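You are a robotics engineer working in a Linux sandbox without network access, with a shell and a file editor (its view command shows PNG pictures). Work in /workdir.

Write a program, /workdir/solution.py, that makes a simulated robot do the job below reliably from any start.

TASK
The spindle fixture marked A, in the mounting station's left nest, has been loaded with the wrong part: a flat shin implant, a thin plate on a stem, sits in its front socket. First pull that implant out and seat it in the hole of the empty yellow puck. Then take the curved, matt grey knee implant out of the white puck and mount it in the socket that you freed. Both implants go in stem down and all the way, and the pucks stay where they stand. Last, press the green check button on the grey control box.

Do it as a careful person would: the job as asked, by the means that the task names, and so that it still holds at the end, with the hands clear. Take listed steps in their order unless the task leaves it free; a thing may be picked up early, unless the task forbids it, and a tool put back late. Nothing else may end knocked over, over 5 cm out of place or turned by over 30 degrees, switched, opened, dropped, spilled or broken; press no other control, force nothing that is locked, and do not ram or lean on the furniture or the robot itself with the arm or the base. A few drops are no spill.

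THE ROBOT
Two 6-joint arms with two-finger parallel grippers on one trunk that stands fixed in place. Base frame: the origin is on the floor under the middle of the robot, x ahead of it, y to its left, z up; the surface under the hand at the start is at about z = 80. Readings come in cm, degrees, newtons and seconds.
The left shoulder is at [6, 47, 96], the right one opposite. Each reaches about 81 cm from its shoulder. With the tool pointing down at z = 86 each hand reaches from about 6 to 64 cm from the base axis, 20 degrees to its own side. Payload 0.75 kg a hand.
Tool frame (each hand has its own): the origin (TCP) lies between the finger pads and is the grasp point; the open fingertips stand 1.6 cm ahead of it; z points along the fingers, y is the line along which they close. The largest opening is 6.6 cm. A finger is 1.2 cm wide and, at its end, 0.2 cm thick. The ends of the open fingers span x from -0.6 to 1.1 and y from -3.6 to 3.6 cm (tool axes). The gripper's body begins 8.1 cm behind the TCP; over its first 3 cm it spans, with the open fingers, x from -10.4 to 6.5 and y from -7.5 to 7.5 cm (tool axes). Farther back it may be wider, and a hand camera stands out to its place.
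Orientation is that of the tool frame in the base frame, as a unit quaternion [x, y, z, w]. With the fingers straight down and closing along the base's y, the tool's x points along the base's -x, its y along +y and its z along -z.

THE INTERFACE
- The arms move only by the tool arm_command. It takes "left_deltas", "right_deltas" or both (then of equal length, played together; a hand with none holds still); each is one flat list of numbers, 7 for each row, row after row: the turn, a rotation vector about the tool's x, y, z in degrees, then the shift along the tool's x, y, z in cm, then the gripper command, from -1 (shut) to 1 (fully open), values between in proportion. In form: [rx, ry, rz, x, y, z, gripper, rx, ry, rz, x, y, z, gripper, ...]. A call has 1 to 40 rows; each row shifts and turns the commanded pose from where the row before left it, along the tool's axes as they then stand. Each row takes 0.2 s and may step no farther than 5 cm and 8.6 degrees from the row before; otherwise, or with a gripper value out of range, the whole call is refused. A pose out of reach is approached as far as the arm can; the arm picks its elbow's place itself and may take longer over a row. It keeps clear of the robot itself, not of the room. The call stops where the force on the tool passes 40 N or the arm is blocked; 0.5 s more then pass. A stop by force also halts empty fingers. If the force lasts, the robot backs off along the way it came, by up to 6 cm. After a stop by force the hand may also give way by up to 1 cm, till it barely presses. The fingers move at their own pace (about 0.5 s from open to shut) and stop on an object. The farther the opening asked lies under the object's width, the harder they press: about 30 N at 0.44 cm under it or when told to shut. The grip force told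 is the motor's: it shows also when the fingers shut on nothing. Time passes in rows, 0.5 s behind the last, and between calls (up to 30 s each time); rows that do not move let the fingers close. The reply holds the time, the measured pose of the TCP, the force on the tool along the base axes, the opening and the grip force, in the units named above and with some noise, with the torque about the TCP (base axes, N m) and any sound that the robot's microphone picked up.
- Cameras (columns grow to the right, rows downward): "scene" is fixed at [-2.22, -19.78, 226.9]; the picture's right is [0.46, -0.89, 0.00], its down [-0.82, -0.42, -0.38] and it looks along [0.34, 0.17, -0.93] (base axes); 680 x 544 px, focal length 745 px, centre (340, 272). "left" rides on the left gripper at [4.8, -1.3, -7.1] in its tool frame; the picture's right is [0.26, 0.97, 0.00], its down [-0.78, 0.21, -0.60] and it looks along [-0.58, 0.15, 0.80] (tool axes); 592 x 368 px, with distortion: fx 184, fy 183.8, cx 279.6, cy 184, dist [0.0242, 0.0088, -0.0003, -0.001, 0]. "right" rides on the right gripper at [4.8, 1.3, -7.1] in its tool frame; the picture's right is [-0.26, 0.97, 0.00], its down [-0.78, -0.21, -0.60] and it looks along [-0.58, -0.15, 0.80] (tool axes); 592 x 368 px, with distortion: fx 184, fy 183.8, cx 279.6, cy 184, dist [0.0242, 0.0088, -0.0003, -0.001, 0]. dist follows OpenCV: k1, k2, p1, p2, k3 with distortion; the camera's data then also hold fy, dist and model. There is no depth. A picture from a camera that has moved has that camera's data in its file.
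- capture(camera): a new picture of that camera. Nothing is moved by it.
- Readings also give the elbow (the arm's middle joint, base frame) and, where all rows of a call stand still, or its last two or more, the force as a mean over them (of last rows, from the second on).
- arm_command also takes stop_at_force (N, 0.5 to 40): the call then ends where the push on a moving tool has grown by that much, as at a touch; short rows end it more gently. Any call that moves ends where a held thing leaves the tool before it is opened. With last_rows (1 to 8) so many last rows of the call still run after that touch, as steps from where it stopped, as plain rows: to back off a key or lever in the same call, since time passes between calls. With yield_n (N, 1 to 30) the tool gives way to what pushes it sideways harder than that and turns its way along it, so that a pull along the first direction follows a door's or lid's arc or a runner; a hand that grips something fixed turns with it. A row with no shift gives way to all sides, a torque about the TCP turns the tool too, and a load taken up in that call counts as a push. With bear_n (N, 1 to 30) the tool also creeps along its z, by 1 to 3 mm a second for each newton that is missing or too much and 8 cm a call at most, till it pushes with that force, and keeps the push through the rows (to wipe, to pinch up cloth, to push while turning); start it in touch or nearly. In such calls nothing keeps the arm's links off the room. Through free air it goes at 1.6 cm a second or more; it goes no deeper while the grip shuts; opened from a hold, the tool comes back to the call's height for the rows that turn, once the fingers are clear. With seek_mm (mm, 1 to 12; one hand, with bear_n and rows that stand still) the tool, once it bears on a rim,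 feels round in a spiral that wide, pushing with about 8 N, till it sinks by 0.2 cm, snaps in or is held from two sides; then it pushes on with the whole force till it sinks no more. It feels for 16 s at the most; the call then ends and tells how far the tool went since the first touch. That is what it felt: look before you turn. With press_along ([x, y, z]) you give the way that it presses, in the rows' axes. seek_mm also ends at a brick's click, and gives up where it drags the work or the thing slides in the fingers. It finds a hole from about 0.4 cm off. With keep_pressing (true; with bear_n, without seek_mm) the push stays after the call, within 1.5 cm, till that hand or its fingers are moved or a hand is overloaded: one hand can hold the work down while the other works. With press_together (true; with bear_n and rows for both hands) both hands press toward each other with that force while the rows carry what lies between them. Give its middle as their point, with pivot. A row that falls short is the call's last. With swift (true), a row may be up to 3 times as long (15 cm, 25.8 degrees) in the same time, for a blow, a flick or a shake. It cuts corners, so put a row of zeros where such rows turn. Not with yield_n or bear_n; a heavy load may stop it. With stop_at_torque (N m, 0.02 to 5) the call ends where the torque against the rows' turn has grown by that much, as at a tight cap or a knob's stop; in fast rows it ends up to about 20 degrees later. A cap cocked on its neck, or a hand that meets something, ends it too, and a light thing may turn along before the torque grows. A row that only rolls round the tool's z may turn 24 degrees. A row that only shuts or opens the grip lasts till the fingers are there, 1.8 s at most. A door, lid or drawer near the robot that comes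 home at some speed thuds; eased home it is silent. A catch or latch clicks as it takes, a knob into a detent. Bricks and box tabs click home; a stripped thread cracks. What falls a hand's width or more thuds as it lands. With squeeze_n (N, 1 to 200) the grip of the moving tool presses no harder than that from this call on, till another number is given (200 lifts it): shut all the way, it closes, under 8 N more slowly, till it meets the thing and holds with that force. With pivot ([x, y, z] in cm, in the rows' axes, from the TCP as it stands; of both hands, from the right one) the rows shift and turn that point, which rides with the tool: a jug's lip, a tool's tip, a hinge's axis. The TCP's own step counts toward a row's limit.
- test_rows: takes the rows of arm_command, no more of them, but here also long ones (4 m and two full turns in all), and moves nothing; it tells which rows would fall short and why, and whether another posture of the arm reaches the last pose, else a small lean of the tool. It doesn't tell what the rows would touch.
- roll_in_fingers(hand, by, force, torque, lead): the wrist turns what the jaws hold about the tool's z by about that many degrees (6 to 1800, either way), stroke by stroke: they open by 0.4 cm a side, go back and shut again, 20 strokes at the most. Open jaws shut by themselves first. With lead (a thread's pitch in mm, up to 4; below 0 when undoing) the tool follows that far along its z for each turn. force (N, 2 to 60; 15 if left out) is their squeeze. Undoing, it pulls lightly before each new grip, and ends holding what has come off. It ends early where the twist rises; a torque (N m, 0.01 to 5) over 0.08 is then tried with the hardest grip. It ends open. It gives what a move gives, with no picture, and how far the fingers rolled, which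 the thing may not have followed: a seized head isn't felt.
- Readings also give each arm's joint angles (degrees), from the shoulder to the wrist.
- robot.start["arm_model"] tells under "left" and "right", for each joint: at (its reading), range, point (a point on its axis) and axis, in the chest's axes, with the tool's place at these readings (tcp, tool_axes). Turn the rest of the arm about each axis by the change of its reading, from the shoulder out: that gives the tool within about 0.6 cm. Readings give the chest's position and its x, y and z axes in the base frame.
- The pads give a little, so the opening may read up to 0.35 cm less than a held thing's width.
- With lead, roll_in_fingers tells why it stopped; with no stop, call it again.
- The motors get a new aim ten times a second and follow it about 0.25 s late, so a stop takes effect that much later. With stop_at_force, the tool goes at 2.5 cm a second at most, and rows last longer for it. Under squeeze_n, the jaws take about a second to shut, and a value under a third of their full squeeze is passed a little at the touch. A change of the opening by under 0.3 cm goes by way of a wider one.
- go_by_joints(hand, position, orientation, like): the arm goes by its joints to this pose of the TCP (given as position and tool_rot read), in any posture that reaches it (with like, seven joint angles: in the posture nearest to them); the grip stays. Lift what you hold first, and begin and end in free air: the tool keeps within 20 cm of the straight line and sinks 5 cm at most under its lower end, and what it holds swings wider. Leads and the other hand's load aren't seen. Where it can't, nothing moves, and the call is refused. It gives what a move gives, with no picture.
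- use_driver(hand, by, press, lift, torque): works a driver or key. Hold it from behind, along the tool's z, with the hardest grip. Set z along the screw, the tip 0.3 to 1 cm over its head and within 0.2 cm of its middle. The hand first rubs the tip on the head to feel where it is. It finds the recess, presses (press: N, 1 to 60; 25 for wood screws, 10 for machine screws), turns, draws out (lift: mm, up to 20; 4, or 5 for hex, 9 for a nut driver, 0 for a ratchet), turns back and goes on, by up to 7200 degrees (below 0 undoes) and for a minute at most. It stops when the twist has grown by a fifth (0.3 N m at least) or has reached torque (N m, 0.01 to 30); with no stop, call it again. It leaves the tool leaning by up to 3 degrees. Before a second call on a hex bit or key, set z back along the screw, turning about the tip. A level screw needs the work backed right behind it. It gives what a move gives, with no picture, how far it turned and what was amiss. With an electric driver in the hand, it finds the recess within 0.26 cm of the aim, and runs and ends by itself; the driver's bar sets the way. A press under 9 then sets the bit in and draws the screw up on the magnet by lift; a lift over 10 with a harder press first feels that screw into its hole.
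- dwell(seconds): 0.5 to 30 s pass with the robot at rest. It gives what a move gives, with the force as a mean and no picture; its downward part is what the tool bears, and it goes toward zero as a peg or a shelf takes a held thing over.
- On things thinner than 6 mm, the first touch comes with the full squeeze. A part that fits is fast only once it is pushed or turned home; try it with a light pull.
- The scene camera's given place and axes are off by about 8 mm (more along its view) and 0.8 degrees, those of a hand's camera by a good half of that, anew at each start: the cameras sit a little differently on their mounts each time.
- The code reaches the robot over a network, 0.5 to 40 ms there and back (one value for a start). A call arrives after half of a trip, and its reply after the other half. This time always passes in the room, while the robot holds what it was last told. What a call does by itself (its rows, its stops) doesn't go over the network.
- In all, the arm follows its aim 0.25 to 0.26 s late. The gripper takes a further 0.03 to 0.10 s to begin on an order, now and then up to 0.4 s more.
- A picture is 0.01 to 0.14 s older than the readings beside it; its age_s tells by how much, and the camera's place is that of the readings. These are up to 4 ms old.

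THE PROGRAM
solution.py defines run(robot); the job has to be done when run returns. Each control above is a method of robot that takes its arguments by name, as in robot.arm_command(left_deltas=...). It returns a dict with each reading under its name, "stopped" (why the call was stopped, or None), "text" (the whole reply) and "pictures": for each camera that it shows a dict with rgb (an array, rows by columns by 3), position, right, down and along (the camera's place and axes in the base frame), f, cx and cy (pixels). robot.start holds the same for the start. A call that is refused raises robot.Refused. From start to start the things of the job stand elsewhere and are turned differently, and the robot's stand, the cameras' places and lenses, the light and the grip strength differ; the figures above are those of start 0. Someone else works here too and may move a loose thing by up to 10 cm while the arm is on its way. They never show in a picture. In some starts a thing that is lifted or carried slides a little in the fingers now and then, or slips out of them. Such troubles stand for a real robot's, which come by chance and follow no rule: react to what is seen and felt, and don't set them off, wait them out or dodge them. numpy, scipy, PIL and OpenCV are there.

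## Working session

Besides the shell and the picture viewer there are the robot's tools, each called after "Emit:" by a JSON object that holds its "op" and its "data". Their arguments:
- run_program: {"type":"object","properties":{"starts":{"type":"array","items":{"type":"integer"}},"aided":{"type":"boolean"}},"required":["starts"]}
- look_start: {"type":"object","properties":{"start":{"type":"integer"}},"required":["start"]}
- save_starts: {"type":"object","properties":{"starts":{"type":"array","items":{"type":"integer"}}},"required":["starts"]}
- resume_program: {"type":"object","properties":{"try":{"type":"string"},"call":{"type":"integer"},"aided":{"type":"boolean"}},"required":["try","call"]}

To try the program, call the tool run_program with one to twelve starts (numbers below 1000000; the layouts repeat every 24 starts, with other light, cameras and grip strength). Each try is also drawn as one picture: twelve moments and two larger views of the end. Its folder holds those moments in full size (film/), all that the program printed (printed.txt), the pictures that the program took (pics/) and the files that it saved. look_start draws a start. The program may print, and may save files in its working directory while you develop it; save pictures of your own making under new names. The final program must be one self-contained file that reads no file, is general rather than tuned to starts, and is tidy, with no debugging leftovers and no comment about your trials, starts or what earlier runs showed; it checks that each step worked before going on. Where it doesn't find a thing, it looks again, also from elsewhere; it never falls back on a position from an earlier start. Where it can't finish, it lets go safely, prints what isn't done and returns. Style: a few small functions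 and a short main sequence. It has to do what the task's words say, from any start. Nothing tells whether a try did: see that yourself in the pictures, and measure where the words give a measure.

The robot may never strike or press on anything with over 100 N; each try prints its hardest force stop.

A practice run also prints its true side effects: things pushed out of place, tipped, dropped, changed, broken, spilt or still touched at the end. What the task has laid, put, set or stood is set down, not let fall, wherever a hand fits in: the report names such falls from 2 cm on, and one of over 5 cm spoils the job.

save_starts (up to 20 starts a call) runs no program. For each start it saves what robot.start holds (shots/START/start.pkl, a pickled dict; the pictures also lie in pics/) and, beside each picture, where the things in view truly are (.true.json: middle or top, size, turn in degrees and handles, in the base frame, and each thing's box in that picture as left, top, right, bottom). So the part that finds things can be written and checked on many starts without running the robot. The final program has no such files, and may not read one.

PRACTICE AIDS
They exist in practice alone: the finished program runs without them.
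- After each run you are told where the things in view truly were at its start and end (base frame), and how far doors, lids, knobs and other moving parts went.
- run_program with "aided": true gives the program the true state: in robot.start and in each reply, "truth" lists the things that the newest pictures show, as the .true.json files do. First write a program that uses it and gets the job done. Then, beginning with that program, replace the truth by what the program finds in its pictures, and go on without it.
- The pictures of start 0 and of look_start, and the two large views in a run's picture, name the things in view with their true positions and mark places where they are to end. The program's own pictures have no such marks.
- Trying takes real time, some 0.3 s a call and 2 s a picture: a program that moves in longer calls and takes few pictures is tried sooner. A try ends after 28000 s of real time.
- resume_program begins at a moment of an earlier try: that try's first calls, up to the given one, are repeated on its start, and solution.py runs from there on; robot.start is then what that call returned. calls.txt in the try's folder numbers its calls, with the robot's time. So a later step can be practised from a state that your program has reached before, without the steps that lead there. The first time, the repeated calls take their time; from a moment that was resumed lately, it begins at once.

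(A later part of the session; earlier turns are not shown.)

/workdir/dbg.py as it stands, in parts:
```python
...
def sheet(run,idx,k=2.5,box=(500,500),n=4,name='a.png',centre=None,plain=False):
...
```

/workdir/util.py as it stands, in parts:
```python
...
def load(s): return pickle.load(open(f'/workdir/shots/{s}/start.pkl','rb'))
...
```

Emit:
{"op": "run_program", "data": {"starts": [14,22,23,24,25,26,27,28], "aided": true}}

```text
start 14: the program ran to its end; ended at 157 s after 111 calls; force stops 0; side effects: none; picture: runs/027_start14/film.png
truly, at the start (base frame, cm): flat shin implant middle [74.4, -24.0, 105.6], turned -90.0 degrees; yellow puck socket top [41.9, -40.0, 82.0], turned -118.0 degrees; matt knee implant middle [49.0, -16.0, 85.9], turned -90.0 degrees; fixture A socket 1 top [74.5, -24.0, 103.0], turned -90.0 degrees; check button middle [66.7, 30.0, 86.8], slid to -0.0 (shut 0.0, open 0.5); carrier puck middle [41.9, -40.0, 82.3], turned -118.0 degrees
truly, at the end (base frame, cm): flat shin implant middle [41.7, -40.3, 84.6], turned -116.0 degrees; yellow puck socket top [41.8, -40.4, 82.0], turned -118.0 degrees; matt knee implant middle [74.4, -24.0, 106.9], turned -79.0 degrees; check button middle [66.7, 30.0, 86.8], slid to -0.0 (shut 0.0, open 0.5); carrier puck middle [41.8, -40.4, 82.3], turned -118.0 degrees
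truly, parts that move: check button slides from 0 (shut) to 5 (open) mm: -0 at the start, -0 to 5 on the way, -0 at the end; left turning nest turns from 0 (shut) to 360 (open) degrees: -0 at the start, -0 to -0 on the way, -0 at the end; right turning nest turns from 0 (shut) to 360 (open) degrees: 0 at the start, 0 to 0 on the way, 0 at the end; middle table drawer slides from 0 (shut) to 380 (open) mm: 0 at the start, 0 to 0 on the way, 0 at the end; hold-down plate slides from 0 (shut) to 80 (open) mm: -0 at the start, -0 to -0 on the way, -0 at the end; main switch turns from 0 (shut) to 90 (open) degrees: 90 at the start, 90 to 90 on the way, 90 at the end; left table drawer slides from 0 (shut) to 380 (open) mm: 0 at the start, 0 to 0 on the way, 0 at the end; turn button slides from 0 (shut) to 5 (open) mm: -0 at the start, -0 to -0 on the way, -0 at the end

start 22: the program ran to its end; ended at 157 s after 111 calls; force stops 0; side effects: none; picture: runs/027_start22/film.png
truly, at the start (base frame, cm): flat shin implant middle [74.4, -24.0, 105.6], turned -90.0 degrees; yellow puck socket top [47.0, -40.5, 82.0], turned -165.0 degrees; matt knee implant middle [49.0, -16.0, 85.9], turned -90.0 degrees; fixture A socket 1 top [74.5, -24.0, 103.0], turned -90.0 degrees; check button middle [66.7, 30.0, 86.8], slid to -0.0 (shut 0.0, open 0.5); carrier puck middle [47.0, -40.5, 82.3], turned -165.0 degrees
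truly, at the end (base frame, cm): flat shin implant middle [47.6, -40.9, 84.6], turned -118.0 degrees; yellow puck socket top [47.8, -41.0, 82.0], turned -165.0 degrees; matt knee implant middle [74.4, -24.0, 106.9], turned -79.0 degrees; check button middle [66.7, 30.0, 86.8], slid to -0.0 (shut 0.0, open 0.5); carrier puck middle [47.8, -41.0, 82.3], turned -165.0 degrees
truly, parts that move: check button slides from 0 (shut) to 5 (open) mm: -0 at the start, -0 to 5 on the way, -0 at the end; left turning nest turns from 0 (shut) to 360 (open) degrees: -0 at the start, -0 to -0 on the way, -0 at the end; right turning nest turns from 0 (shut) to 360 (open) degrees: 0 at the start, 0 to 0 on the way, 0 at the end; middle table drawer slides from 0 (shut) to 380 (open) mm: 0 at the start, 0 to 0 on the way, 0 at the end; hold-down plate slides from 0 (shut) to 80 (open) mm: -0 at the start, -0 to -0 on the way, -0 at the end; main switch turns from 0 (shut) to 90 (open) degrees: 90 at the start, 90 to 90 on the way, 90 at the end; left table drawer slides from 0 (shut) to 380 (open) mm: 0 at the start, 0 to 0 on the way, 0 at the end; turn button slides from 0 (shut) to 5 (open) mm: -0 at the start, -0 to -0 on the way, -0 at the end

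start 23: the program ran to its end; ended at 156 s after 114 calls; force stops 0; side effects: none; picture: runs/027_start23/film.png
truly, at the start (base frame, cm): flat shin implant middle [69.4, -19.0, 105.6], turned -90.0 degrees; yellow puck socket top [38.8, -36.6, 82.0], turned 136.0 degrees; matt knee implant middle [44.0, -11.0, 85.9], turned -90.0 degrees; check button middle [61.7, 35.0, 86.8], slid to -0.0 (shut 0.0, open 0.5); carrier puck middle [38.8, -36.6, 82.3], turned 136.0 degrees; emergency stop button middle [62.7, 52.8, 88.7], slid to 0.0 (shut 0.0, open 0.9); nest selector switch middle [62.0, 46.5, 87.1], turned to -40.0 degrees (shut -40.0, open 40.0); turn button middle [61.7, 40.5, 86.8], slid to -0.0 (shut 0.0, open 0.5)
truly, at the end (base frame, cm): flat shin implant middle [39.3, -37.0, 84.6], turned -129.0 degrees; yellow puck socket top [39.4, -37.1, 82.0], turned 135.0 degrees; matt knee implant middle [69.4, -19.0, 106.9], turned -79.0 degrees; check button middle [61.7, 35.0, 86.8], slid to -0.0 (shut 0.0, open 0.5); carrier puck middle [39.4, -37.1, 82.3], turned 135.0 degrees; emergency stop button middle [62.7, 52.8, 88.7], slid to 0.0 (shut 0.0, open 0.9); nest selector switch middle [62.0, 46.5, 87.1], turned to -40.0 degrees (shut -40.0, open 40.0); turn button middle [61.7, 40.5, 86.8], slid to -0.0 (shut 0.0, open 0.5)
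truly, parts that move: check button slides from 0 (shut) to 5 (open) mm: -0 at the start, -0 to 5 on the way, -0 at the end; emergency stop button slides from 0 (shut) to 9 (open) mm: 0 at the start, 0 to 0 on the way, 0 at the end; nest selector switch turns from -40 (shut) to 40 (open) degrees: -40 at the start, -40 to -40 on the way, -40 at the end; turn button slides from 0 (shut) to 5 (open) mm: -0 at the start, -0 to -0 on the way, -0 at the end; left turning nest turns from 0 (shut) to 360 (open) degrees: -0 at the start, -0 to -0 on the way, -0 at the end; right turning nest turns from 0 (shut) to 360 (open) degrees: 0 at the start, 0 to 0 on the way, 0 at the end; middle table drawer slides from 0 (shut) to 380 (open) mm: 0 at the start, 0 to 0 on the way, 0 at the end; hold-down plate slides from 0 (shut) to 80 (open) mm: -0 at the start, -0 to -0 on the way, -0 at the end

start 24: the program ran to its end; ended at 302 s after 173 calls; force stops 0; side effects: casting is still touched; casting does not stay where it was left; picture: runs/027_start24/film.png
truly, at the start (base frame, cm): flat shin implant middle [69.4, -19.0, 105.6], turned -90.0 degrees; yellow puck socket top [42.9, -35.6, 82.0], turned 23.0 degrees; matt knee implant middle [44.0, -11.0, 85.9], turned -90.0 degrees; fixture A socket 1 top [69.5, -19.0, 103.0], turned -90.0 degrees; check button middle [61.7, 35.0, 86.8], slid to -0.0 (shut 0.0, open 0.5); carrier puck middle [42.9, -35.6, 82.3], turned 23.0 degrees; emergency stop button middle [62.7, 52.8, 88.7], slid to 0.0 (shut 0.0, open 0.9); nest selector switch middle [62.0, 46.5, 87.1], turned to -40.0 degrees (shut -40.0, open 40.0); turn button middle [61.7, 40.5, 86.8], slid to -0.0 (shut 0.0, open 0.5)
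truly, at the end (base frame, cm): flat shin implant middle [43.0, -35.9, 84.6], turned -113.0 degrees; matt knee implant middle [62.1, -25.7, 111.5], turned -80.0 degrees; fixture A socket 1 top [69.5, -19.0, 103.0], turned -90.0 degrees; check button middle [61.7, 35.0, 86.8], slid to -0.0 (shut 0.0, open 0.5); spindle fixture middle [75.0, -19.0, 119.0], turned -90.0 degrees; left turning nest middle [75.0, -19.0, 95.9], turned to -0.0 degrees (shut 0.0, open 360.0); right turning nest middle [75.0, -51.0, 95.9], turned to 0.0 degrees (shut 0.0, open 360.0); catch tray middle [60.5, -20.0, 80.7], turned -90.0 degrees; carrier puck middle [43.1, -36.0, 82.3], turned 24.0 degrees; carrier puck middle [43.9, -11.1, 82.3], turned -90.0 degrees; hold-down plate middle [75.2, -19.0, 152.3], slid to -0.0 (shut 0.0, open 8.0); emergency stop button middle [62.7, 52.8, 88.7], slid to 0.0 (shut 0.0, open 0.9); catch tray middle [60.5, -52.0, 80.7], turned -90.0 degrees; nest selector switch middle [62.0, 46.5, 87.1], turned to -40.0 degrees (shut -40.0, open 40.0); turn button middle [61.7, 40.5, 86.8], slid to -0.0 (shut 0.0, open 0.5)
truly, parts that move: check button slides from 0 (shut) to 5 (open) mm: -0 at the start, -0 to -0 on the way, -0 at the end; emergency stop button slides from 0 (shut) to 9 (open) mm: 0 at the start, 0 to 0 on the way, 0 at the end; nest selector switch turns from -40 (shut) to 40 (open) degrees: -40 at the start, -40 to -40 on the way, -40 at the end; turn button slides from 0 (shut) to 5 (open) mm: -0 at the start, -0 to -0 on the way, -0 at the end; left turning nest turns from 0 (shut) to 360 (open) degrees: -0 at the start, -0 to -0 on the way, -0 at the end; right turning nest turns from 0 (shut) to 360 (open) degrees: 0 at the start, 0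 to 0 on the way, 0 at the end; hold-down plate slides from 0 (shut) to 80 (open) mm: -0 at the start, -0 to -0 on the way, -0 at the end; middle table drawer slides from 0 (shut) to 380 (open) mm: 0 at the start, 0 to 0 on the way, 0 at the end
UNFINISHED the knee implant does not go into the fixture

start 25: the program ran to its end; ended at 153 s after 113 calls; force stops 0; side effects: none; picture: runs/027_start25/film.png
truly, at the start (base frame, cm): flat shin implant middle [69.4, -19.0, 105.6], turned -90.0 degrees; yellow puck socket top [40.5, -28.4, 82.0], turned -93.0 degrees; matt knee implant middle [44.0, -11.0, 85.9], turned -90.0 degrees; fixture A socket 1 top [69.5, -19.0, 103.0], turned -90.0 degrees; check button middle [61.7, 35.0, 86.8], slid to -0.0 (shut 0.0, open 0.5); carrier puck middle [40.5, -28.4, 82.3], turned -93.0 degrees; emergency stop button middle [62.7, 52.8, 88.7], slid to 0.0 (shut 0.0, open 0.9); nest selector switch middle [62.0, 46.5, 87.1], turned to -40.0 degrees (shut -40.0, open 40.0); turn button middle [61.7, 40.5, 86.8], slid to -0.0 (shut 0.0, open 0.5)
truly, at the end (base frame, cm): flat shin implant middle [40.1, -28.6, 84.6], turned -107.0 degrees; matt knee implant middle [69.4, -19.0, 106.9], turned -80.0 degrees; check button middle [61.7, 35.0, 86.8], slid to -0.0 (shut 0.0, open 0.5); nest selector switch middle [62.0, 46.5, 87.1], turned to -40.0 degrees (shut -40.0, open 40.0); emergency stop button middle [62.7, 52.8, 88.7], slid to 0.0 (shut 0.0, open 0.9); turn button middle [61.7, 40.5, 86.8], slid to -0.0 (shut 0.0, open 0.5)
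truly, parts that move: check button slides from 0 (shut) to 5 (open) mm: -0 at the start, -0 to 5 on the way, -0 at the end; emergency stop button slides from 0 (shut) to 9 (open) mm: 0 at the start, 0 to 0 on the way, 0 at the end; nest selector switch turns from -40 (shut) to 40 (open) degrees: -40 at the start, -40 to -40 on the way, -40 at the end; turn button slides from 0 (shut) to 5 (open) mm: -0 at the start, -0 to -0 on the way, -0 at the end; left turning nest turns from 0 (shut) to 360 (open) degrees: -0 at the start, -0 to -0 on the way, -0 at the end; right turning nest turns from 0 (shut) to 360 (open) degrees: 0 at the start, 0 to 0 on the way, 0 at the end; hold-down plate slides from 0 (shut) to 80 (open) mm: -0 at the start, -0 to -0 on the way, -0 at the end; middle table drawer slides from 0 (shut) to 380 (open) mm: 0 at the start, 0 to 0 on the way, 0 at the end

start 26: the program ran to its end; ended at 177 s after 125 calls; force stops 0; side effects: none; picture: runs/027_start26/film.png
truly, at the start (base frame, cm): flat shin implant middle [69.4, -19.0, 105.6], turned -90.0 degrees; yellow puck socket top [40.8, -34.3, 82.0], turned -157.0 degrees; matt knee implant middle [44.0, -11.0, 85.9], turned -90.0 degrees; fixture A socket 1 top [69.5, -19.0, 103.0], turned -90.0 degrees; check button middle [61.7, 35.0, 86.8], slid to -0.0 (shut 0.0, open 0.5); carrier puck middle [40.8, -34.3, 82.3], turned -157.0 degrees; emergency stop button middle [62.7, 52.8, 88.7], slid to 0.0 (shut 0.0, open 0.9); nest selector switch middle [62.0, 46.5, 87.1], turned to -40.0 degrees (shut -40.0, open 40.0); turn button middle [61.7, 40.5, 86.8], slid to -0.0 (shut 0.0, open 0.5)
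truly, at the end (base frame, cm): flat shin implant middle [40.8, -34.3, 84.6], turned -120.0 degrees; matt knee implant middle [69.4, -19.0, 106.9], turned -80.0 degrees; check button middle [61.7, 35.0, 86.8], slid to -0.0 (shut 0.0, open 0.5); carrier puck middle [41.0, -34.4, 82.3], turned -157.0 degrees; emergency stop button middle [62.7, 52.8, 88.7], slid to 0.0 (shut 0.0, open 0.9); nest selector switch middle [62.0, 46.5, 87.1], turned to -40.0 degrees (shut -40.0, open 40.0); turn button middle [61.7, 40.5, 86.8], slid to -0.0 (shut 0.0, open 0.5)
truly, parts that move: check button slides from 0 (shut) to 5 (open) mm: -0 at the start, -0 to 5 on the way, -0 at the end; emergency stop button slides from 0 (shut) to 9 (open) mm: 0 at the start, 0 to 0 on the way, 0 at the end; nest selector switch turns from -40 (shut) to 40 (open) degrees: -40 at the start, -40 to -40 on the way, -40 at the end; turn button slides from 0 (shut) to 5 (open) mm: -0 at the start, -0 to -0 on the way, -0 at the end; left turning nest turns from 0 (shut) to 360 (open) degrees: -0 at the start, -0 to -0 on the way, -0 at the end; right turning nest turns from 0 (shut) to 360 (open) degrees: 0 at the start, 0 to 0 on the way, 0 at the end; hold-down plate slides from 0 (shut) to 80 (open) mm: -0 at the start, -0 to -0 on the way, -0 at the end; middle table drawer slides from 0 (shut) to 380 (open) mm: 0 at the start, 0 to 0 on the way, 0 at the end

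start 27: the program ran to its end; ended at 155 s after 115 calls; force stops 0; side effects: none; picture: runs/027_start27/film.png
truly, at the start (base frame, cm): flat shin implant middle [69.4, -19.0, 105.6], turned -90.0 degrees; yellow puck socket top [39.2, -26.3, 82.0], turned 52.0 degrees; matt knee implant middle [44.0, -11.0, 85.9], turned -90.0 degrees; check button middle [61.7, 35.0, 86.8], slid to -0.0 (shut 0.0, open 0.5); carrier puck middle [39.2, -26.3, 82.3], turned 52.0 degrees; emergency stop button middle [62.7, 52.8, 88.7], slid to 0.0 (shut 0.0, open 0.9); nest selector switch middle [62.0, 46.5, 87.1], turned to -40.0 degrees (shut -40.0, open 40.0); turn button middle [61.7, 40.5, 86.8], slid to -0.0 (shut 0.0, open 0.5)
truly, at the end (base frame, cm): flat shin implant middle [38.8, -26.3, 84.6], turned -120.0 degrees; yellow puck socket top [39.0, -26.5, 82.0], turned 52.0 degrees; matt knee implant middle [69.5, -19.0, 106.9], turned -80.0 degrees; fixture A socket 1 top [69.5, -19.0, 103.0], turned -90.0 degrees; check button middle [61.7, 35.0, 86.8], slid to -0.0 (shut 0.0, open 0.5); emergency stop button middle [62.7, 52.8, 88.7], slid to 0.0 (shut 0.0, open 0.9); nest selector switch middle [62.0, 46.5, 87.1], turned to -40.0 degrees (shut -40.0, open 40.0); turn button middle [61.7, 40.5, 86.8], slid to -0.0 (shut 0.0, open 0.5)
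truly, parts that move: check button slides from 0 (shut) to 5 (open) mm: -0 at the start, -0 to 5 on the way, -0 at the end; emergency stop button slides from 0 (shut) to 9 (open) mm: 0 at the start, 0 to 0 on the way, 0 at the end; nest selector switch turns from -40 (shut) to 40 (open) degrees: -40 at the start, -40 to -40 on the way, -40 at the end; turn button slides from 0 (shut) to 5 (open) mm: -0 at the start, -0 to -0 on the way, -0 at the end; left turning nest turns from 0 (shut) to 360 (open) degrees: -0 at the start, -0 to -0 on the way, -0 at the end; right turning nest turns from 0 (shut) to 360 (open) degrees: 0 at the start, 0 to 0 on the way, 0 at the end; hold-down plate slides from 0 (shut) to 80 (open) mm: -0 at the start, -0 to -0 on the way, -0 at the end; middle table drawer slides from 0 (shut) to 380 (open) mm: 0 at the start, 0 to 0 on the way, 0 at the end

start 28: the program ran to its end; ended at 47 s after 63 calls; force stops 0; side effects: tibial is still touched; picture: runs/027_start28/film.png
truly, at the start (base frame, cm): flat shin implant middle [69.4, -19.0, 105.6], turned -90.0 degrees; yellow puck socket top [34.4, -26.9, 82.0], turned 111.0 degrees; matt knee implant middle [44.0, -11.0, 85.9], turned -90.0 degrees; fixture A socket 1 top [69.5, -19.0, 103.0], turned -90.0 degrees; check button middle [61.7, 35.0, 86.8], slid to -0.0 (shut 0.0, open 0.5); carrier puck middle [34.4, -26.9, 82.3], turned 111.0 degrees; emergency stop button middle [62.7, 52.8, 88.7], slid to 0.0 (shut 0.0, open 0.9); nest selector switch middle [62.0, 46.5, 87.1], turned to -40.0 degrees (shut -40.0, open 40.0); turn button middle [61.7, 40.5, 86.8], slid to -0.0 (shut 0.0, open 0.5)
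truly, at the end (base frame, cm): flat shin implant middle [55.3, -81.0, 111.7], turned -152.0 degrees; yellow puck socket top [34.4, -26.9, 82.0], turned 111.0 degrees; matt knee implant middle [44.0, -11.0, 85.9], turned -90.0 degrees; fixture A socket 1 top [69.5, -19.0, 103.0], turned -90.0 degrees; check button middle [61.7, 35.0, 86.8], slid to -0.0 (shut 0.0, open 0.5); right turning nest middle [75.0, -51.0, 95.9], turned to 0.0 degrees (shut 0.0, open 360.0); emergency stop button middle [62.7, 52.8, 88.7], slid to 0.0 (shut 0.0, open 0.9); nest selector switch middle [62.0, 46.5, 87.1], turned to -40.0 degrees (shut -40.0, open 40.0); catch tray middle [60.5, -52.0, 80.7], turned -90.0 degrees; turn button middle [61.7, 40.5, 86.8], slid to -0.0 (shut 0.0, open 0.5)
truly, parts that move: check button slides from 0 (shut) to 5 (open) mm: -0 at the start, -0 to -0 on the way, -0 at the end; emergency stop button slides from 0 (shut) to 9 (open) mm: 0 at the start, 0 to 0 on the way, 0 at the end; nest selector switch turns from -40 (shut) to 40 (open) degrees: -40 at the start, -40 to -40 on the way, -40 at the end; turn button slides from 0 (shut) to 5 (open) mm: -0 at the start, -0 to -0 on the way, -0 at the end; left turning nest turns from 0 (shut) to 360 (open) degrees: -0 at the start, -0 to -0 on the way, -0 at the end; right turning nest turns from 0 (shut) to 360 (open) degrees: 0 at the start, 0 to 0 on the way, 0 at the end; hold-down plate slides from 0 (shut) to 80 (open) mm: -0 at the start, -0 to -0 on the way, -0 at the end
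UNFINISHED the yellow puck is out of reach
```

```bash
cd /workdir && python rep.py 027 | cut -c1-200; grep -h "MEASURE knee" runs/027*/dev.txt | cut -c22-
```

```text
027_start14 pecks [1, 1] t 156.7 []
      shin 1 bias [0.13 0.07 0.02] sd [0. 0. 0.] tilt 11.0
      knee 1 bias [ 0.24 -0.03  0.09] sd [0. 0. 0.] tilt 12.0
027_start22 pecks [1, 1] t 157.1 []
      shin 1 bias [-0.34  0.05  0.05] sd [0. 0. 0.] tilt 11.0
      knee 1 bias [0.02 0.05 0.13] sd [0. 0. 0.] tilt 12.0
027_start23 pecks [1, 1] t 156.2 []
      shin 1 bias [-0.18  0.01  0.06] sd [0. 0. 0.] tilt 12.0
      knee 1 bias [0.04 0.01 0.12] sd [0. 0. 0.] tilt 12.0
027_start24 pecks [1, 0] t 302.2 ['REHANG', 'REHANG', 'REHANG', 'REHANG', 'REHANG', 'REHANG', 'REHANG', 'REHANG', 'REHANG', 'REHANG', 'UNFINISHED the knee implant does not go into the fixture']
      shin 1 bias [ 0.12  0.21 -0.07] sd [0. 0. 0.] tilt 11.0
027_start25 pecks [1, 1] t 153.2 ['LOST the yellow puck is out of reach']
      shin 1 bias [ 0.2   0.09 -0.05] sd [0. 0. 0.] tilt 12.0
      knee 1 bias [-0.02  0.03  0.07] sd [0. 0. 0.] tilt 12.0
027_start26 pecks [1, 2] t 177.1 []
      shin 1 bias [ 0.18  0.09 -0.17] sd [0. 0. 0.] tilt 12.0
      knee 2 bias [0.14 0.05 0.19] sd [0.07 0.03 0.11] tilt 13.0
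027_start27 pecks [1, 1] t 155.3 []
      shin 1 bias [ 0.17  0.15 -0.04] sd [0. 0. 0.] tilt 11.0
      knee 1 bias [0.04 0.01 0.01] sd [0. 0. 0.] tilt 12.0
027_start28 pecks [0, 0] t 46.9 ['LOST the yellow puck is out of reach', 'LOST the yellow puck is out of reach', 'LOST the yellow puck is out of reach', 'UNFINISHED the yellow puck is out of reach']
[ 0.32 -0.01  0.06] [0.2 1.7 0.7] tip [ 0.15  0.04 -0.  ] 0.84 5.67
[0.02 0.01 0.04] [-0.   4.8 -0.5] tip [-0.49 -0.01 -0.12] 0.81 5.64
[ 0.06  0.05 -0.  ] [ 0.1 -0.6  0.6] tip [0.12 0.08 0.02] 0.84 5.64
[ 0.23 -0.24 -1.46] [-0.4  9.8 -0.5] tip [-0.82 -0.29 -1.74] 0.4 5.87
[ 0.43 -0.19 -1.32] [-1.6 13.8 -0.4] tip [-1.05 -0.37 -1.66] 0.44 5.85
[ 0.4  -0.18 -1.34] [-1.6 14.   0. ] tip [-1.11 -0.35 -1.69] 0.45 5.81
[ 0.14 -0.22 -1.31] [-2.5  8.   2.9] tip [-0.7  -0.4  -1.55] 0.46 5.82
[ 0.35 -0.14 -1.33] [-2.1 14.6  0.3] tip [-1.22 -0.36 -1.68] 0.48 5.8
[ 0.4   0.06 -1.29] [-3.8 11.  -2.6] tip [-0.78 -0.41 -1.58] 0.5 5.85
[ 0.49  0.05 -1.27] [-3.4 10.1 -2.3] tip [-0.6  -0.38 -1.54] 0.5 5.86
[ 0.26 -0.25 -1.63] [-1.8  3.6  3. ] tip [-0.12 -0.33 -1.75] 0.47 5.83
[ 0.27 -0.21 -1.61] [-1.8  3.2  2.7] tip [-0.06 -0.31 -1.72] 0.49 5.81
[ 0.25 -0.24 -1.65] [-1.7  3.1  2.4] tip [-0.08 -0.34 -1.76] 0.47 5.84
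[-0.05 -0.02  0.04] [-0.3 -0.8  1.7] tip [0.04 0.01 0.07] 0.86 5.62
[0.08 0.01 0.02] [-0.2 -0.5  0.7] tip [0.13 0.02 0.04] 0.82 5.62
[ 0.11 -0.03  0.05] [0.  3.1 0.2] tip [-0.21 -0.02 -0.06] 0.8 5.61
[-0.   -0.02 -0.07] [-0.  -0.4 -0.6] tip [ 0.04 -0.05 -0.05] 0.83 5.64
```

```bash
cd /workdir && python - <<'EOF'
from dbg import *
L=pickle.load(open('runs/027_start24/log.pkl','rb'))
idx=[]
for i,l in enumerate(L):
    if l.get('gap',0)>5 and l['gap']<6 and l['truth']:
        t=[t for t in l['truth'] if 'knee' in t['name']]
        if t and (l['fits'] or len(idx)==0): print(i,l['gap'],t[0]['tilt'],round(np.degrees(np.arcsin(-l['hand'][2,2])),1),end=' | ')
        if l['fits']: idx.append(i)
sheet('027_start24',[idx[0],idx[1],idx[5],idx[-1]],k=2.6,box=(560,620),n=4,centre=[1.5,0,2.5])
EOF
echo; grep -n "^yaw\|LOST\|spot" runs/027_start25/dev.txt runs/027_start28/dev.txt | cut -c1-120
```

```text
26 5.61 1 20.4 | 27 5.61 1 20.9 | 28 5.61 1 20.5 | 29 5.87 64 18.6 | 30 5.87 66 20.2 | 31 5.87 66 20.7 | 34 5.85 60 20.2 | 37 5.81 60 20.0 | 40 5.82 60 19.9 | 43 5.8 60 20.4 | 46 5.85 60 20.3 | 49 5.86 60 20.0 | 52 5.83 51 20.3 | 55 5.81 51 20.3 | 58 5.84 51 20.4 | 
runs/027_start25/dev.txt:2:spot fixture [ 68.7  -18.06 105.39]
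runs/027_start25/dev.txt:4:spot yellow puck [ 40.4  -27.49  84.03]
runs/027_start25/dev.txt:6:spot white puck [ 43.76 -10.2   84.36]
runs/027_start25/dev.txt:8:spot control box [61.38 35.44 86.79]
runs/027_start25/dev.txt:21:LOST the yellow puck is out of reach
runs/027_start25/dev.txt:24:spot yellow puck [ 40.33 -27.51  84.23]
runs/027_start25/dev.txt:25:yaw -20
runs/027_start28/dev.txt:2:spot fixture [ 68.71 -19.26 105.75]
runs/027_start28/dev.txt:4:spot yellow puck [ 33.88 -27.48  84.19]
runs/027_start28/dev.txt:6:spot white puck [ 43.42 -11.42  84.64]
runs/027_start28/dev.txt:8:spot control box [61.3  34.61 86.81]
runs/027_start28/dev.txt:21:LOST the yellow puck is out of reach
runs/027_start28/dev.txt:24:spot yellow puck [ 33.94 -27.36  84.4 ]
runs/027_start28/dev.txt:25:LOST the yellow puck is out of reach
runs/027_start28/dev.txt:28:spot yellow puck [ 33.76 -27.41  84.16]
runs/027_start28/dev.txt:29:LOST the yellow puck is out of reach
runs/027_start28/dev.txt:32:spot yellow puck [ 33.85 -27.5   84.15]
```

View /workdir/mine/a.png

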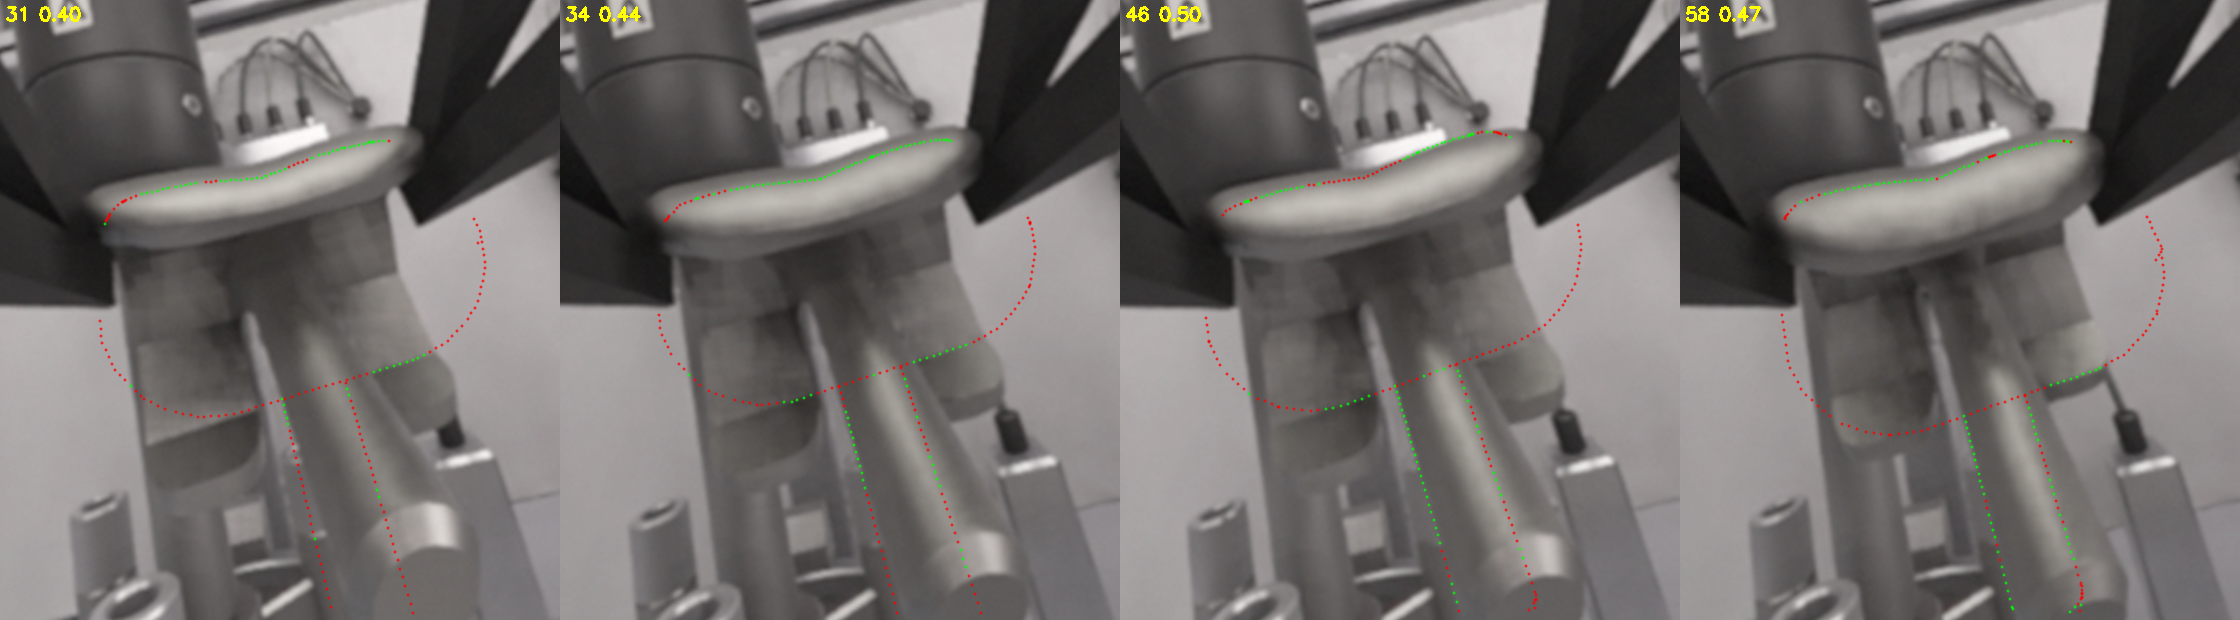

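```bash
cd /workdir && wc -l vis.py models.py arm.py dev.py task.py && cat task.py
```

```text
  263 vis.py
   66 models.py
  171 arm.py
   32 dev.py
  316 task.py
  848 total


YELLOW, GREEN = [[1, 0, -1], [0, 1, -1]], [[-1, 1, 0], [0, 1, -1]]
NEAR, FAR = [0.35, 0.35, 0.35, 0.6, 0.6, 0.6], [1.3, 1.3, 1.3, 1.2, 1.2, 1.2]
PARK = heading(10, 45, 0, [28, -58, 112])
TABLE = 80.0


class Lost(Unfinished):
    """A thing is not where it was last seen."""


class Implant:
    """How an implant is gripped, how it may slide in the fingers, and how it is put in (held: its pose in the hand)."""
    held = None

    def check_held(self, hand):
        if abs(hand.gap - self.width) > 0.4 * self.width:
            raise Unfinished(f'the {self.name} slipped out of the fingers')

    def measure(self, hand, views):
        """Find how it lies in the hand now: it stands still in these pictures while the background moves."""
        self.check_held(hand)
        stack = views[-1].copy([view.rgb for view in views])
        gripped = hand.pose @ inv(self.grasp) @ self.pinch
        T, share = search(stack, moved(self.parts, inv(self.pinch)), [gripped @ slide for slide in self.slides], self.play, 3000)
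        self.held = inv(hand.pose) @ T @ inv(self.pinch)
        say('MEASURE', self.name, (inv(gripped) @ T)[:3, 3], turn_of(inv(gripped) @ T).round(1), 'tip', (self.grasp @ self.held)[:3, 3], round(share, 2), hand.gap)  #D
        note(views[-1], self.parts, hand.pose @ self.held, share, self.name)  #D
        return turn_of(inv(gripped) @ T)[1], share

    def seen_in(self, holder, view, yaw):
        """How far short of the hole's bottom it stands, and how well the picture bears that out."""
        guesses = [holder.pose @ pose([0, 0, short - DEPTH], [0, 0, yaw]) for short in (0.1, 0.9)]
        T, share = search(view.copy().cover(MOUTH, holder.pose), self.parts, guesses, [0.04, 0.04, 0.2, 1.2, 1.2, 5])
        say('SEEN', self.name, difference(holder.pose @ SEATED, T), round(share, 2))  #D
        note(view, self.parts, T, share, self.name)  #D
        return (T - holder.pose)[2, 3] + DEPTH, share


class Shin(Implant):
    """Pinched flat by its plate, from the front."""
    name, parts, width, depth = 'shin implant', SHIN, 0.53, 1.8
    grasp = pose([-0.2, 0, 4.965]) @ heading(0, 0, -90) @ pose([-1.7, 0, -1.6])
    pinch, slides, play = pose([-0.6, 1.3, 4.965]), [pose(), pose([0.8, 0, 0])], [0.4, 0.5, 0.05, 0.6, 0.6, 6]
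    sweep, overshoot = np.array([1.0, 0, 0]), 0.35
    showing = [[-2, 0, 5], [0, 1, 4], [0, 0, 2.5]]
    review = heading(0, 30, -90, [0, 0, 1]) @ pose([-2.5, 0, -8])


class Knee(Implant):
    """Pinched across its width, from the front."""
    name, parts, width, depth = 'knee implant', KNEE, 5.65, 2.8
    grasp = pose([0, 0, 4.9]) @ heading(0, 20) @ pose([0.2, 0, -2.0])
    pinch, play = pose([-2.15, 0, 5.95]), [0.2, 0.1, 0.3, 1.2, 3.2, 2]
    slides = [pose([0, 0, -drop], [0, swing, 0]) for drop in (0.3, 1.3) for swing in (-9, 3, 15)]
    sweep, overshoot = np.array([0, 1.0, 0]), 0.55
    showing = [[-10, -7.5, 6], [-8, -6, 5.5], [-7, -5, 4]]
    review = pose([-7, 0, 0]) @ SEATED @ grasp


class Holder:
    """A puck, the fixture or the control box. area: x from, x to, y from, y to and z of where to look for it."""

    def __init__(self, name, shape, area, tint=None, load=None):
        self.name, self.shape, self.area, self.tint, self.load = name, shape, area, tint, load
        self.pose = None

    @property
    def parts(self):
        return self.shape + (moved(self.load.parts, SEATED) if self.load else [])

    def places(self, step):
        x0, x1, y0, y1, z = self.area
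        x, y = np.meshgrid(np.arange(x0, x1, step), np.arange(y0, y1, step))
        return np.dstack([x, y, np.full(x.shape, z)])

    def spot(self, views):
        """Find it roughly, anywhere in its area, in whichever picture shows it best."""
        self.pose = max((self.find_in(view) for view in views), key=lambda fit: fit[1])[0]
        say('spot', self.name, self.pose[:3, 3])  #D

    def find_in(self, view):
        if not self.tint:
            guesses = [pose(place) for place in self.places(12).reshape(-1, 3)]
            fit = search(view, self.parts, guesses, [3, 3, 0.3, 0.1, 0.1, 0.3], 3000)
            say('  find', self.name, fit[0][:3, 3], round(fit[1], 2))  #D
            return fit
        drop, radius = (2.1, 4.6) if self.shape is PUCK else (0, 1.3)
        guess = pose([0, 0, drop]) @ coloured_spot(view, self.tint, self.places(0.25) - [0, 0, drop], radius)[0]
        fit = search(view, self.parts, [guess], [0.6, 0.6, 0.3, 0.1, 0.1, 0.3])
        say('  find', self.name, guess[:3, 3], fit[0][:3, 3], round(fit[1], 2))  #D
        return fit

    def track(self, hand, spreads=(NEAR, FAR), carried=None):
        """Look from the hand, and place it by that picture."""
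        if carried:
            carried.check_held(hand)
        view = hand.look()
        clear = view.copy().cover(carried.parts, hand.pose @ carried.held) if carried else view
        for spread in spreads:
            T, share = search(clear, self.parts, [self.pose], spread, 3000 if spread is NEAR else 12000)
            note(clear, self.parts, T, share, self.name)  #D
            if share > 0.6:
                break
        if share < 0.55:
            raise Lost(f'the {self.name} is not to be seen')
        self.pose = hand.straighten(view, np.degrees(np.cross(T[:3, 2], UP)) if self.shape is PUCK else -turn_of(T)) @ T
        redo(view, hand, self.pose @ inv(T))  #D
        if not self.load:
            self.pose = pose(self.pose[:3, 3])
        return view


def scene_view(robot):
    view = View(robot.capture(camera='scene')['pictures']['scene'])
    eye = view.camera[:3, 3]
    view.camera = pose(eye, view.levelling_turn(1.0)) @ pose(-eye) @ view.camera
    return view


def lift(hand, by, step=2.0):
    hand.move(pose([0, 0, by]) @ hand.pose, step)


def back_off(hand, by):
    hand.move(pose(-by * unit(hand.pose[:3, 2] * [1, 1, 0])) @ hand.pose, 1.2)


def take(hand, implant, holder, vantage):
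    """Grip the implant and pull it straight up out of its hole."""
    hand.move(holder.pose @ vantage, 3)
    holder.track(hand, [FAR[:5] + [3 if holder.shape is PUCK else 1.2]])
    hand.grip(min(implant.width + 2.1, 6.6))
    for back, within in ((6, 1.0), (3.2, 0.25), (1.5, 0.25), (0, 0.25)):
        place = SEATED @ implant.grasp @ pose([0, 0, -back])
        for _ in range(4):
            hand.move(holder.pose @ place, 1.5)
            holder.track(hand)
            state(hand, f'approach {back}', holder.pose @ place)  #D
            if np.linalg.norm(difference(hand.pose, holder.pose @ place)[:3]) < within:
                break
    hand.grip(0)
    implant.check_held(hand)
    implant.held, holder.load = inv(implant.grasp), None
    start = hand.pose
    for height in (1.5, 3.5, 5):
        hand.move(pose([0, 0, height]) @ start, 0.6, touching=height > 4)
        hand.look()
        state(hand, 'lift', pose([0, 0, height]) @ start)  #D
    implant.check_held(hand)


def rehang(hand, implant, pitch):
    """The knee implant has swung in the fingers: point them so that it hangs as it was gripped, and ease the grip."""
    say('REHANG')  #D
    before = hand.pose
    hand.move(heading(10, pitch, 0, [42, -24, 97]))
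    hand.grip(0, squeeze_n=3.5)
    hand.grip(0, squeeze_n=200)
    state(hand, 'rehung')  #D
    implant.held = inv(implant.grasp)
    hand.move(before)


def put(hand, implant, holder, yaw):
    """Lean the stem, draw its low edge across the hole till it drops in, stand it up, push it down and let go."""
    def go(place, lean=0, step=1.0):
        goal = pose(turn=[0, 0, yaw]) @ pose(place, lean * np.cross(UP, implant.sweep))
        hand.move(holder.pose @ goal @ inv(implant.held), step, touching=place[2] < 0)

    def guide(place, lean=0, step=1.0):
        go(place, lean, step)
        view = holder.track(hand, carried=implant)
        tip = inv(holder.pose @ pose(turn=[0, 0, yaw])) @ hand.pose @ implant.held
        state(hand, f'put {np.round(place, 2)} tip {tip[:3, 3]} {turn_of(tip).round(1)}')  #D
        LOG[-1].update(place=place, tip=hand.pose @ implant.held, hole=holder.pose, yaw=yaw, name=implant.name)  #D
        return view, tip[:3, 3]

    def show(place):
        go(place, step=2)
        return hand.look() if holder.shape is FIXTURE else holder.track(hand, (FAR,), implant)

    for aside in (0, 0, 0, 0.2, -0.2, 0, 0.3, -0.3, 0, 0):
        swing, share = implant.measure(hand, [show(place) for place in implant.showing])
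        if isinstance(implant, Knee):
            if not -7 < swing < 13 or share < 0.62:
                rehang(hand, implant, 110 if share < 0.62 else np.clip(108 + 0.6 * swing, 98, 118))
                continue
            go([-3, 0, 2.4])
            holder.track(hand, (FAR,), implant)
        middle = aside * np.cross(UP, implant.sweep)
        start = middle - 0.35 * implant.sweep
        guide(start + 1.5 * UP, 12)
        for _ in range(3):
            if np.linalg.norm((guide(start + 0.6 * UP, 12, 0.5)[1] - start)[:2]) < 0.2:
                break
        go(start - 0.5 * UP, 12, 0.5)
        guide(middle + implant.overshoot * implant.sweep - 0.6 * UP, 12, 0.2)
        if guide(-0.9 * UP, 0, 0.5)[1][2] < -0.45:
            view, tip = guide(-implant.depth * UP, 0, 0.5)
            if implant.seen_in(holder, view, yaw)[1] > 0.45 and tip[2] < 0.8 - implant.depth:
                break
        go(2.3 * UP, 0, 0.6)
    else:
        raise Unfinished(f'the {implant.name} does not go into the {holder.name}')
    hand.grip(min(implant.width + 3.5, 6.6))
    implant.held = None
    back_off(hand, 6)


def check_seated(hand, implant, holder, yaw):
    hand.move(holder.pose @ pose(turn=[0, 0, yaw]) @ implant.review)
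    view = hand.look()
    covered = view.copy().cover(implant.parts, holder.pose @ pose([0, 0, -DEPTH], [0, 0, yaw]))
    holder.pose, share = search(covered, holder.parts, [holder.pose], FAR, 12000)
    short, share = implant.seen_in(holder, view, yaw)
    holder.load = implant


def look_again(robot, hand, holder, implant, attempt):
    """Withdraw, swing the arm out of the scene camera's view, and search the holder's whole area."""
    if holder.shape is FIXTURE:
        if implant.held is not None:
            lift(hand, max(0, 2.3 + (holder.pose - hand.pose @ implant.held)[2, 3]), 0.6)
        back_off(hand, 10)
    else:
        lift(hand, max(0, 102 - hand.pose[2, 3]), 1)
    views = [hand.look()]
    if holder.shape is PUCK:
        hand.swing(10 - 15 * attempt)
    holder.spot(views + [scene_view(robot)])


def persist(robot, hand, holder, implant, step):
    """Do a step at a holder; each time that it is not where it was, find it anew."""
    for attempt in range(3):
        try:
            return step()
        except Lost as e:
            say('LOST', e)  #D
            look_again(robot, hand, holder, implant, attempt)
    return step()


def free_yaw(hand, implant, holder, other):
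    """The direction from which the hand reaches the puck and keeps clear of the other one."""
    for yaw in sorted(range(-70, 20, 10), key=lambda yaw: abs(yaw + 32)):
        goal = holder.pose @ pose([0, 0, -DEPTH], [0, 0, yaw]) @ inv(implant.held)
        body = apply(goal, [[x, 0, z] for x in (-10.4, -5, 0, 6.5) for z in (-8, -13, -19)])
        clear = np.linalg.norm(body - other.pose[:3, 3], axis=1).min() > 7.5
        if clear and hand.can_reach(pose([0, 0, 13]) @ goal, goal, goal @ pose([0, 0, -6])):
            say('yaw', yaw)  #D
            return yaw
    raise Lost(f'the {holder.name} is out of reach')


def press(hand, panel):
    def over(height):
        return panel.pose @ pose([0, 0, height]) @ heading(0, 60) @ pose([-0.4, 0, -1.6])
    hand.grip(0)
    hand.move(over(8) @ pose([0, 0, -3]), 3)
    panel.track(hand, (FAR,))
    for depth in (1.5, 2, 2.5):
        for height in (4, 2, 0.8):
            hand.move(over(height), 0.5 if height < 2 else 1.5)
            panel.track(hand)
            state(hand, f'press {height}', over(height))  #D
        hand.move(over(-depth), 0.5, touching=True)
        clicked = 'click' in hand.reply['text']
        hand.move(over(4), 1.5)
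        if clicked:
            return
    raise Unfinished('the check button does not click')


def run(robot):
    robot = Spy(robot)  #D
    try:
        right, left = Hand(robot, 'right'), Hand(robot, 'left')
        shin, knee = Shin(), Knee()
        fixture = Holder('fixture', FIXTURE, (60, 80, -40, 5, 105.6), load=shin)
        yellow = Holder('yellow puck', PUCK, (24, 70, -65, 10, 84.6), YELLOW)
        white = Holder('white puck', PUCK, (36, 62, -40, 15, 84.6), load=knee)
        panel = Holder('control box', PANEL, (40, 80, 0, 70, 87.4), GREEN)
        views = [scene_view(robot)]
        for holder in (fixture, yellow, white, panel):
            holder.spot(views)
        right.find_fingers()
        right.look()
        right.move(fixture.pose @ heading(0, 30, 0, [-18, -3, 8]), 3)
        persist(robot, right, fixture, shin, lambda: take(right, shin, fixture, heading(0, 0, -90, [-11, -1.5, 4])))
        right.move(pose([-10, 0, 1]) @ right.pose)
        def seat_shin():
            yaw = free_yaw(right, shin, yellow, white)
            put(right, shin, yellow, yaw)
            return yaw
        check_seated(right, shin, yellow, persist(robot, right, yellow, shin, seat_shin))
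        lift(right, 8)
        right.grip(6.6)
        persist(robot, right, white, knee, lambda: take(right, knee, white, heading(0, 45, 0, [-6, 0, 13])))
        lift(right, 12)
        right.move(fixture.pose @ pose([-17, -5, 8], [0, 0, 10]) @ inv(knee.held))
        persist(robot, right, fixture, knee, lambda: put(right, knee, fixture, 10))
        check_seated(right, knee, fixture, 10)
        right.move(PARK, 3)
        left.find_fingers()
        left.look()
        home = left.pose
        persist(robot, left, panel, knee, lambda: press(left, panel))
        left.move(home, 3)
    except Unfinished as e:
        print('UNFINISHED', e); say('UNFINISHED', e)
        right.look(); robot.dwell(seconds=1); right.look(); robot.capture(camera='scene')
    finally:
        dump()
```

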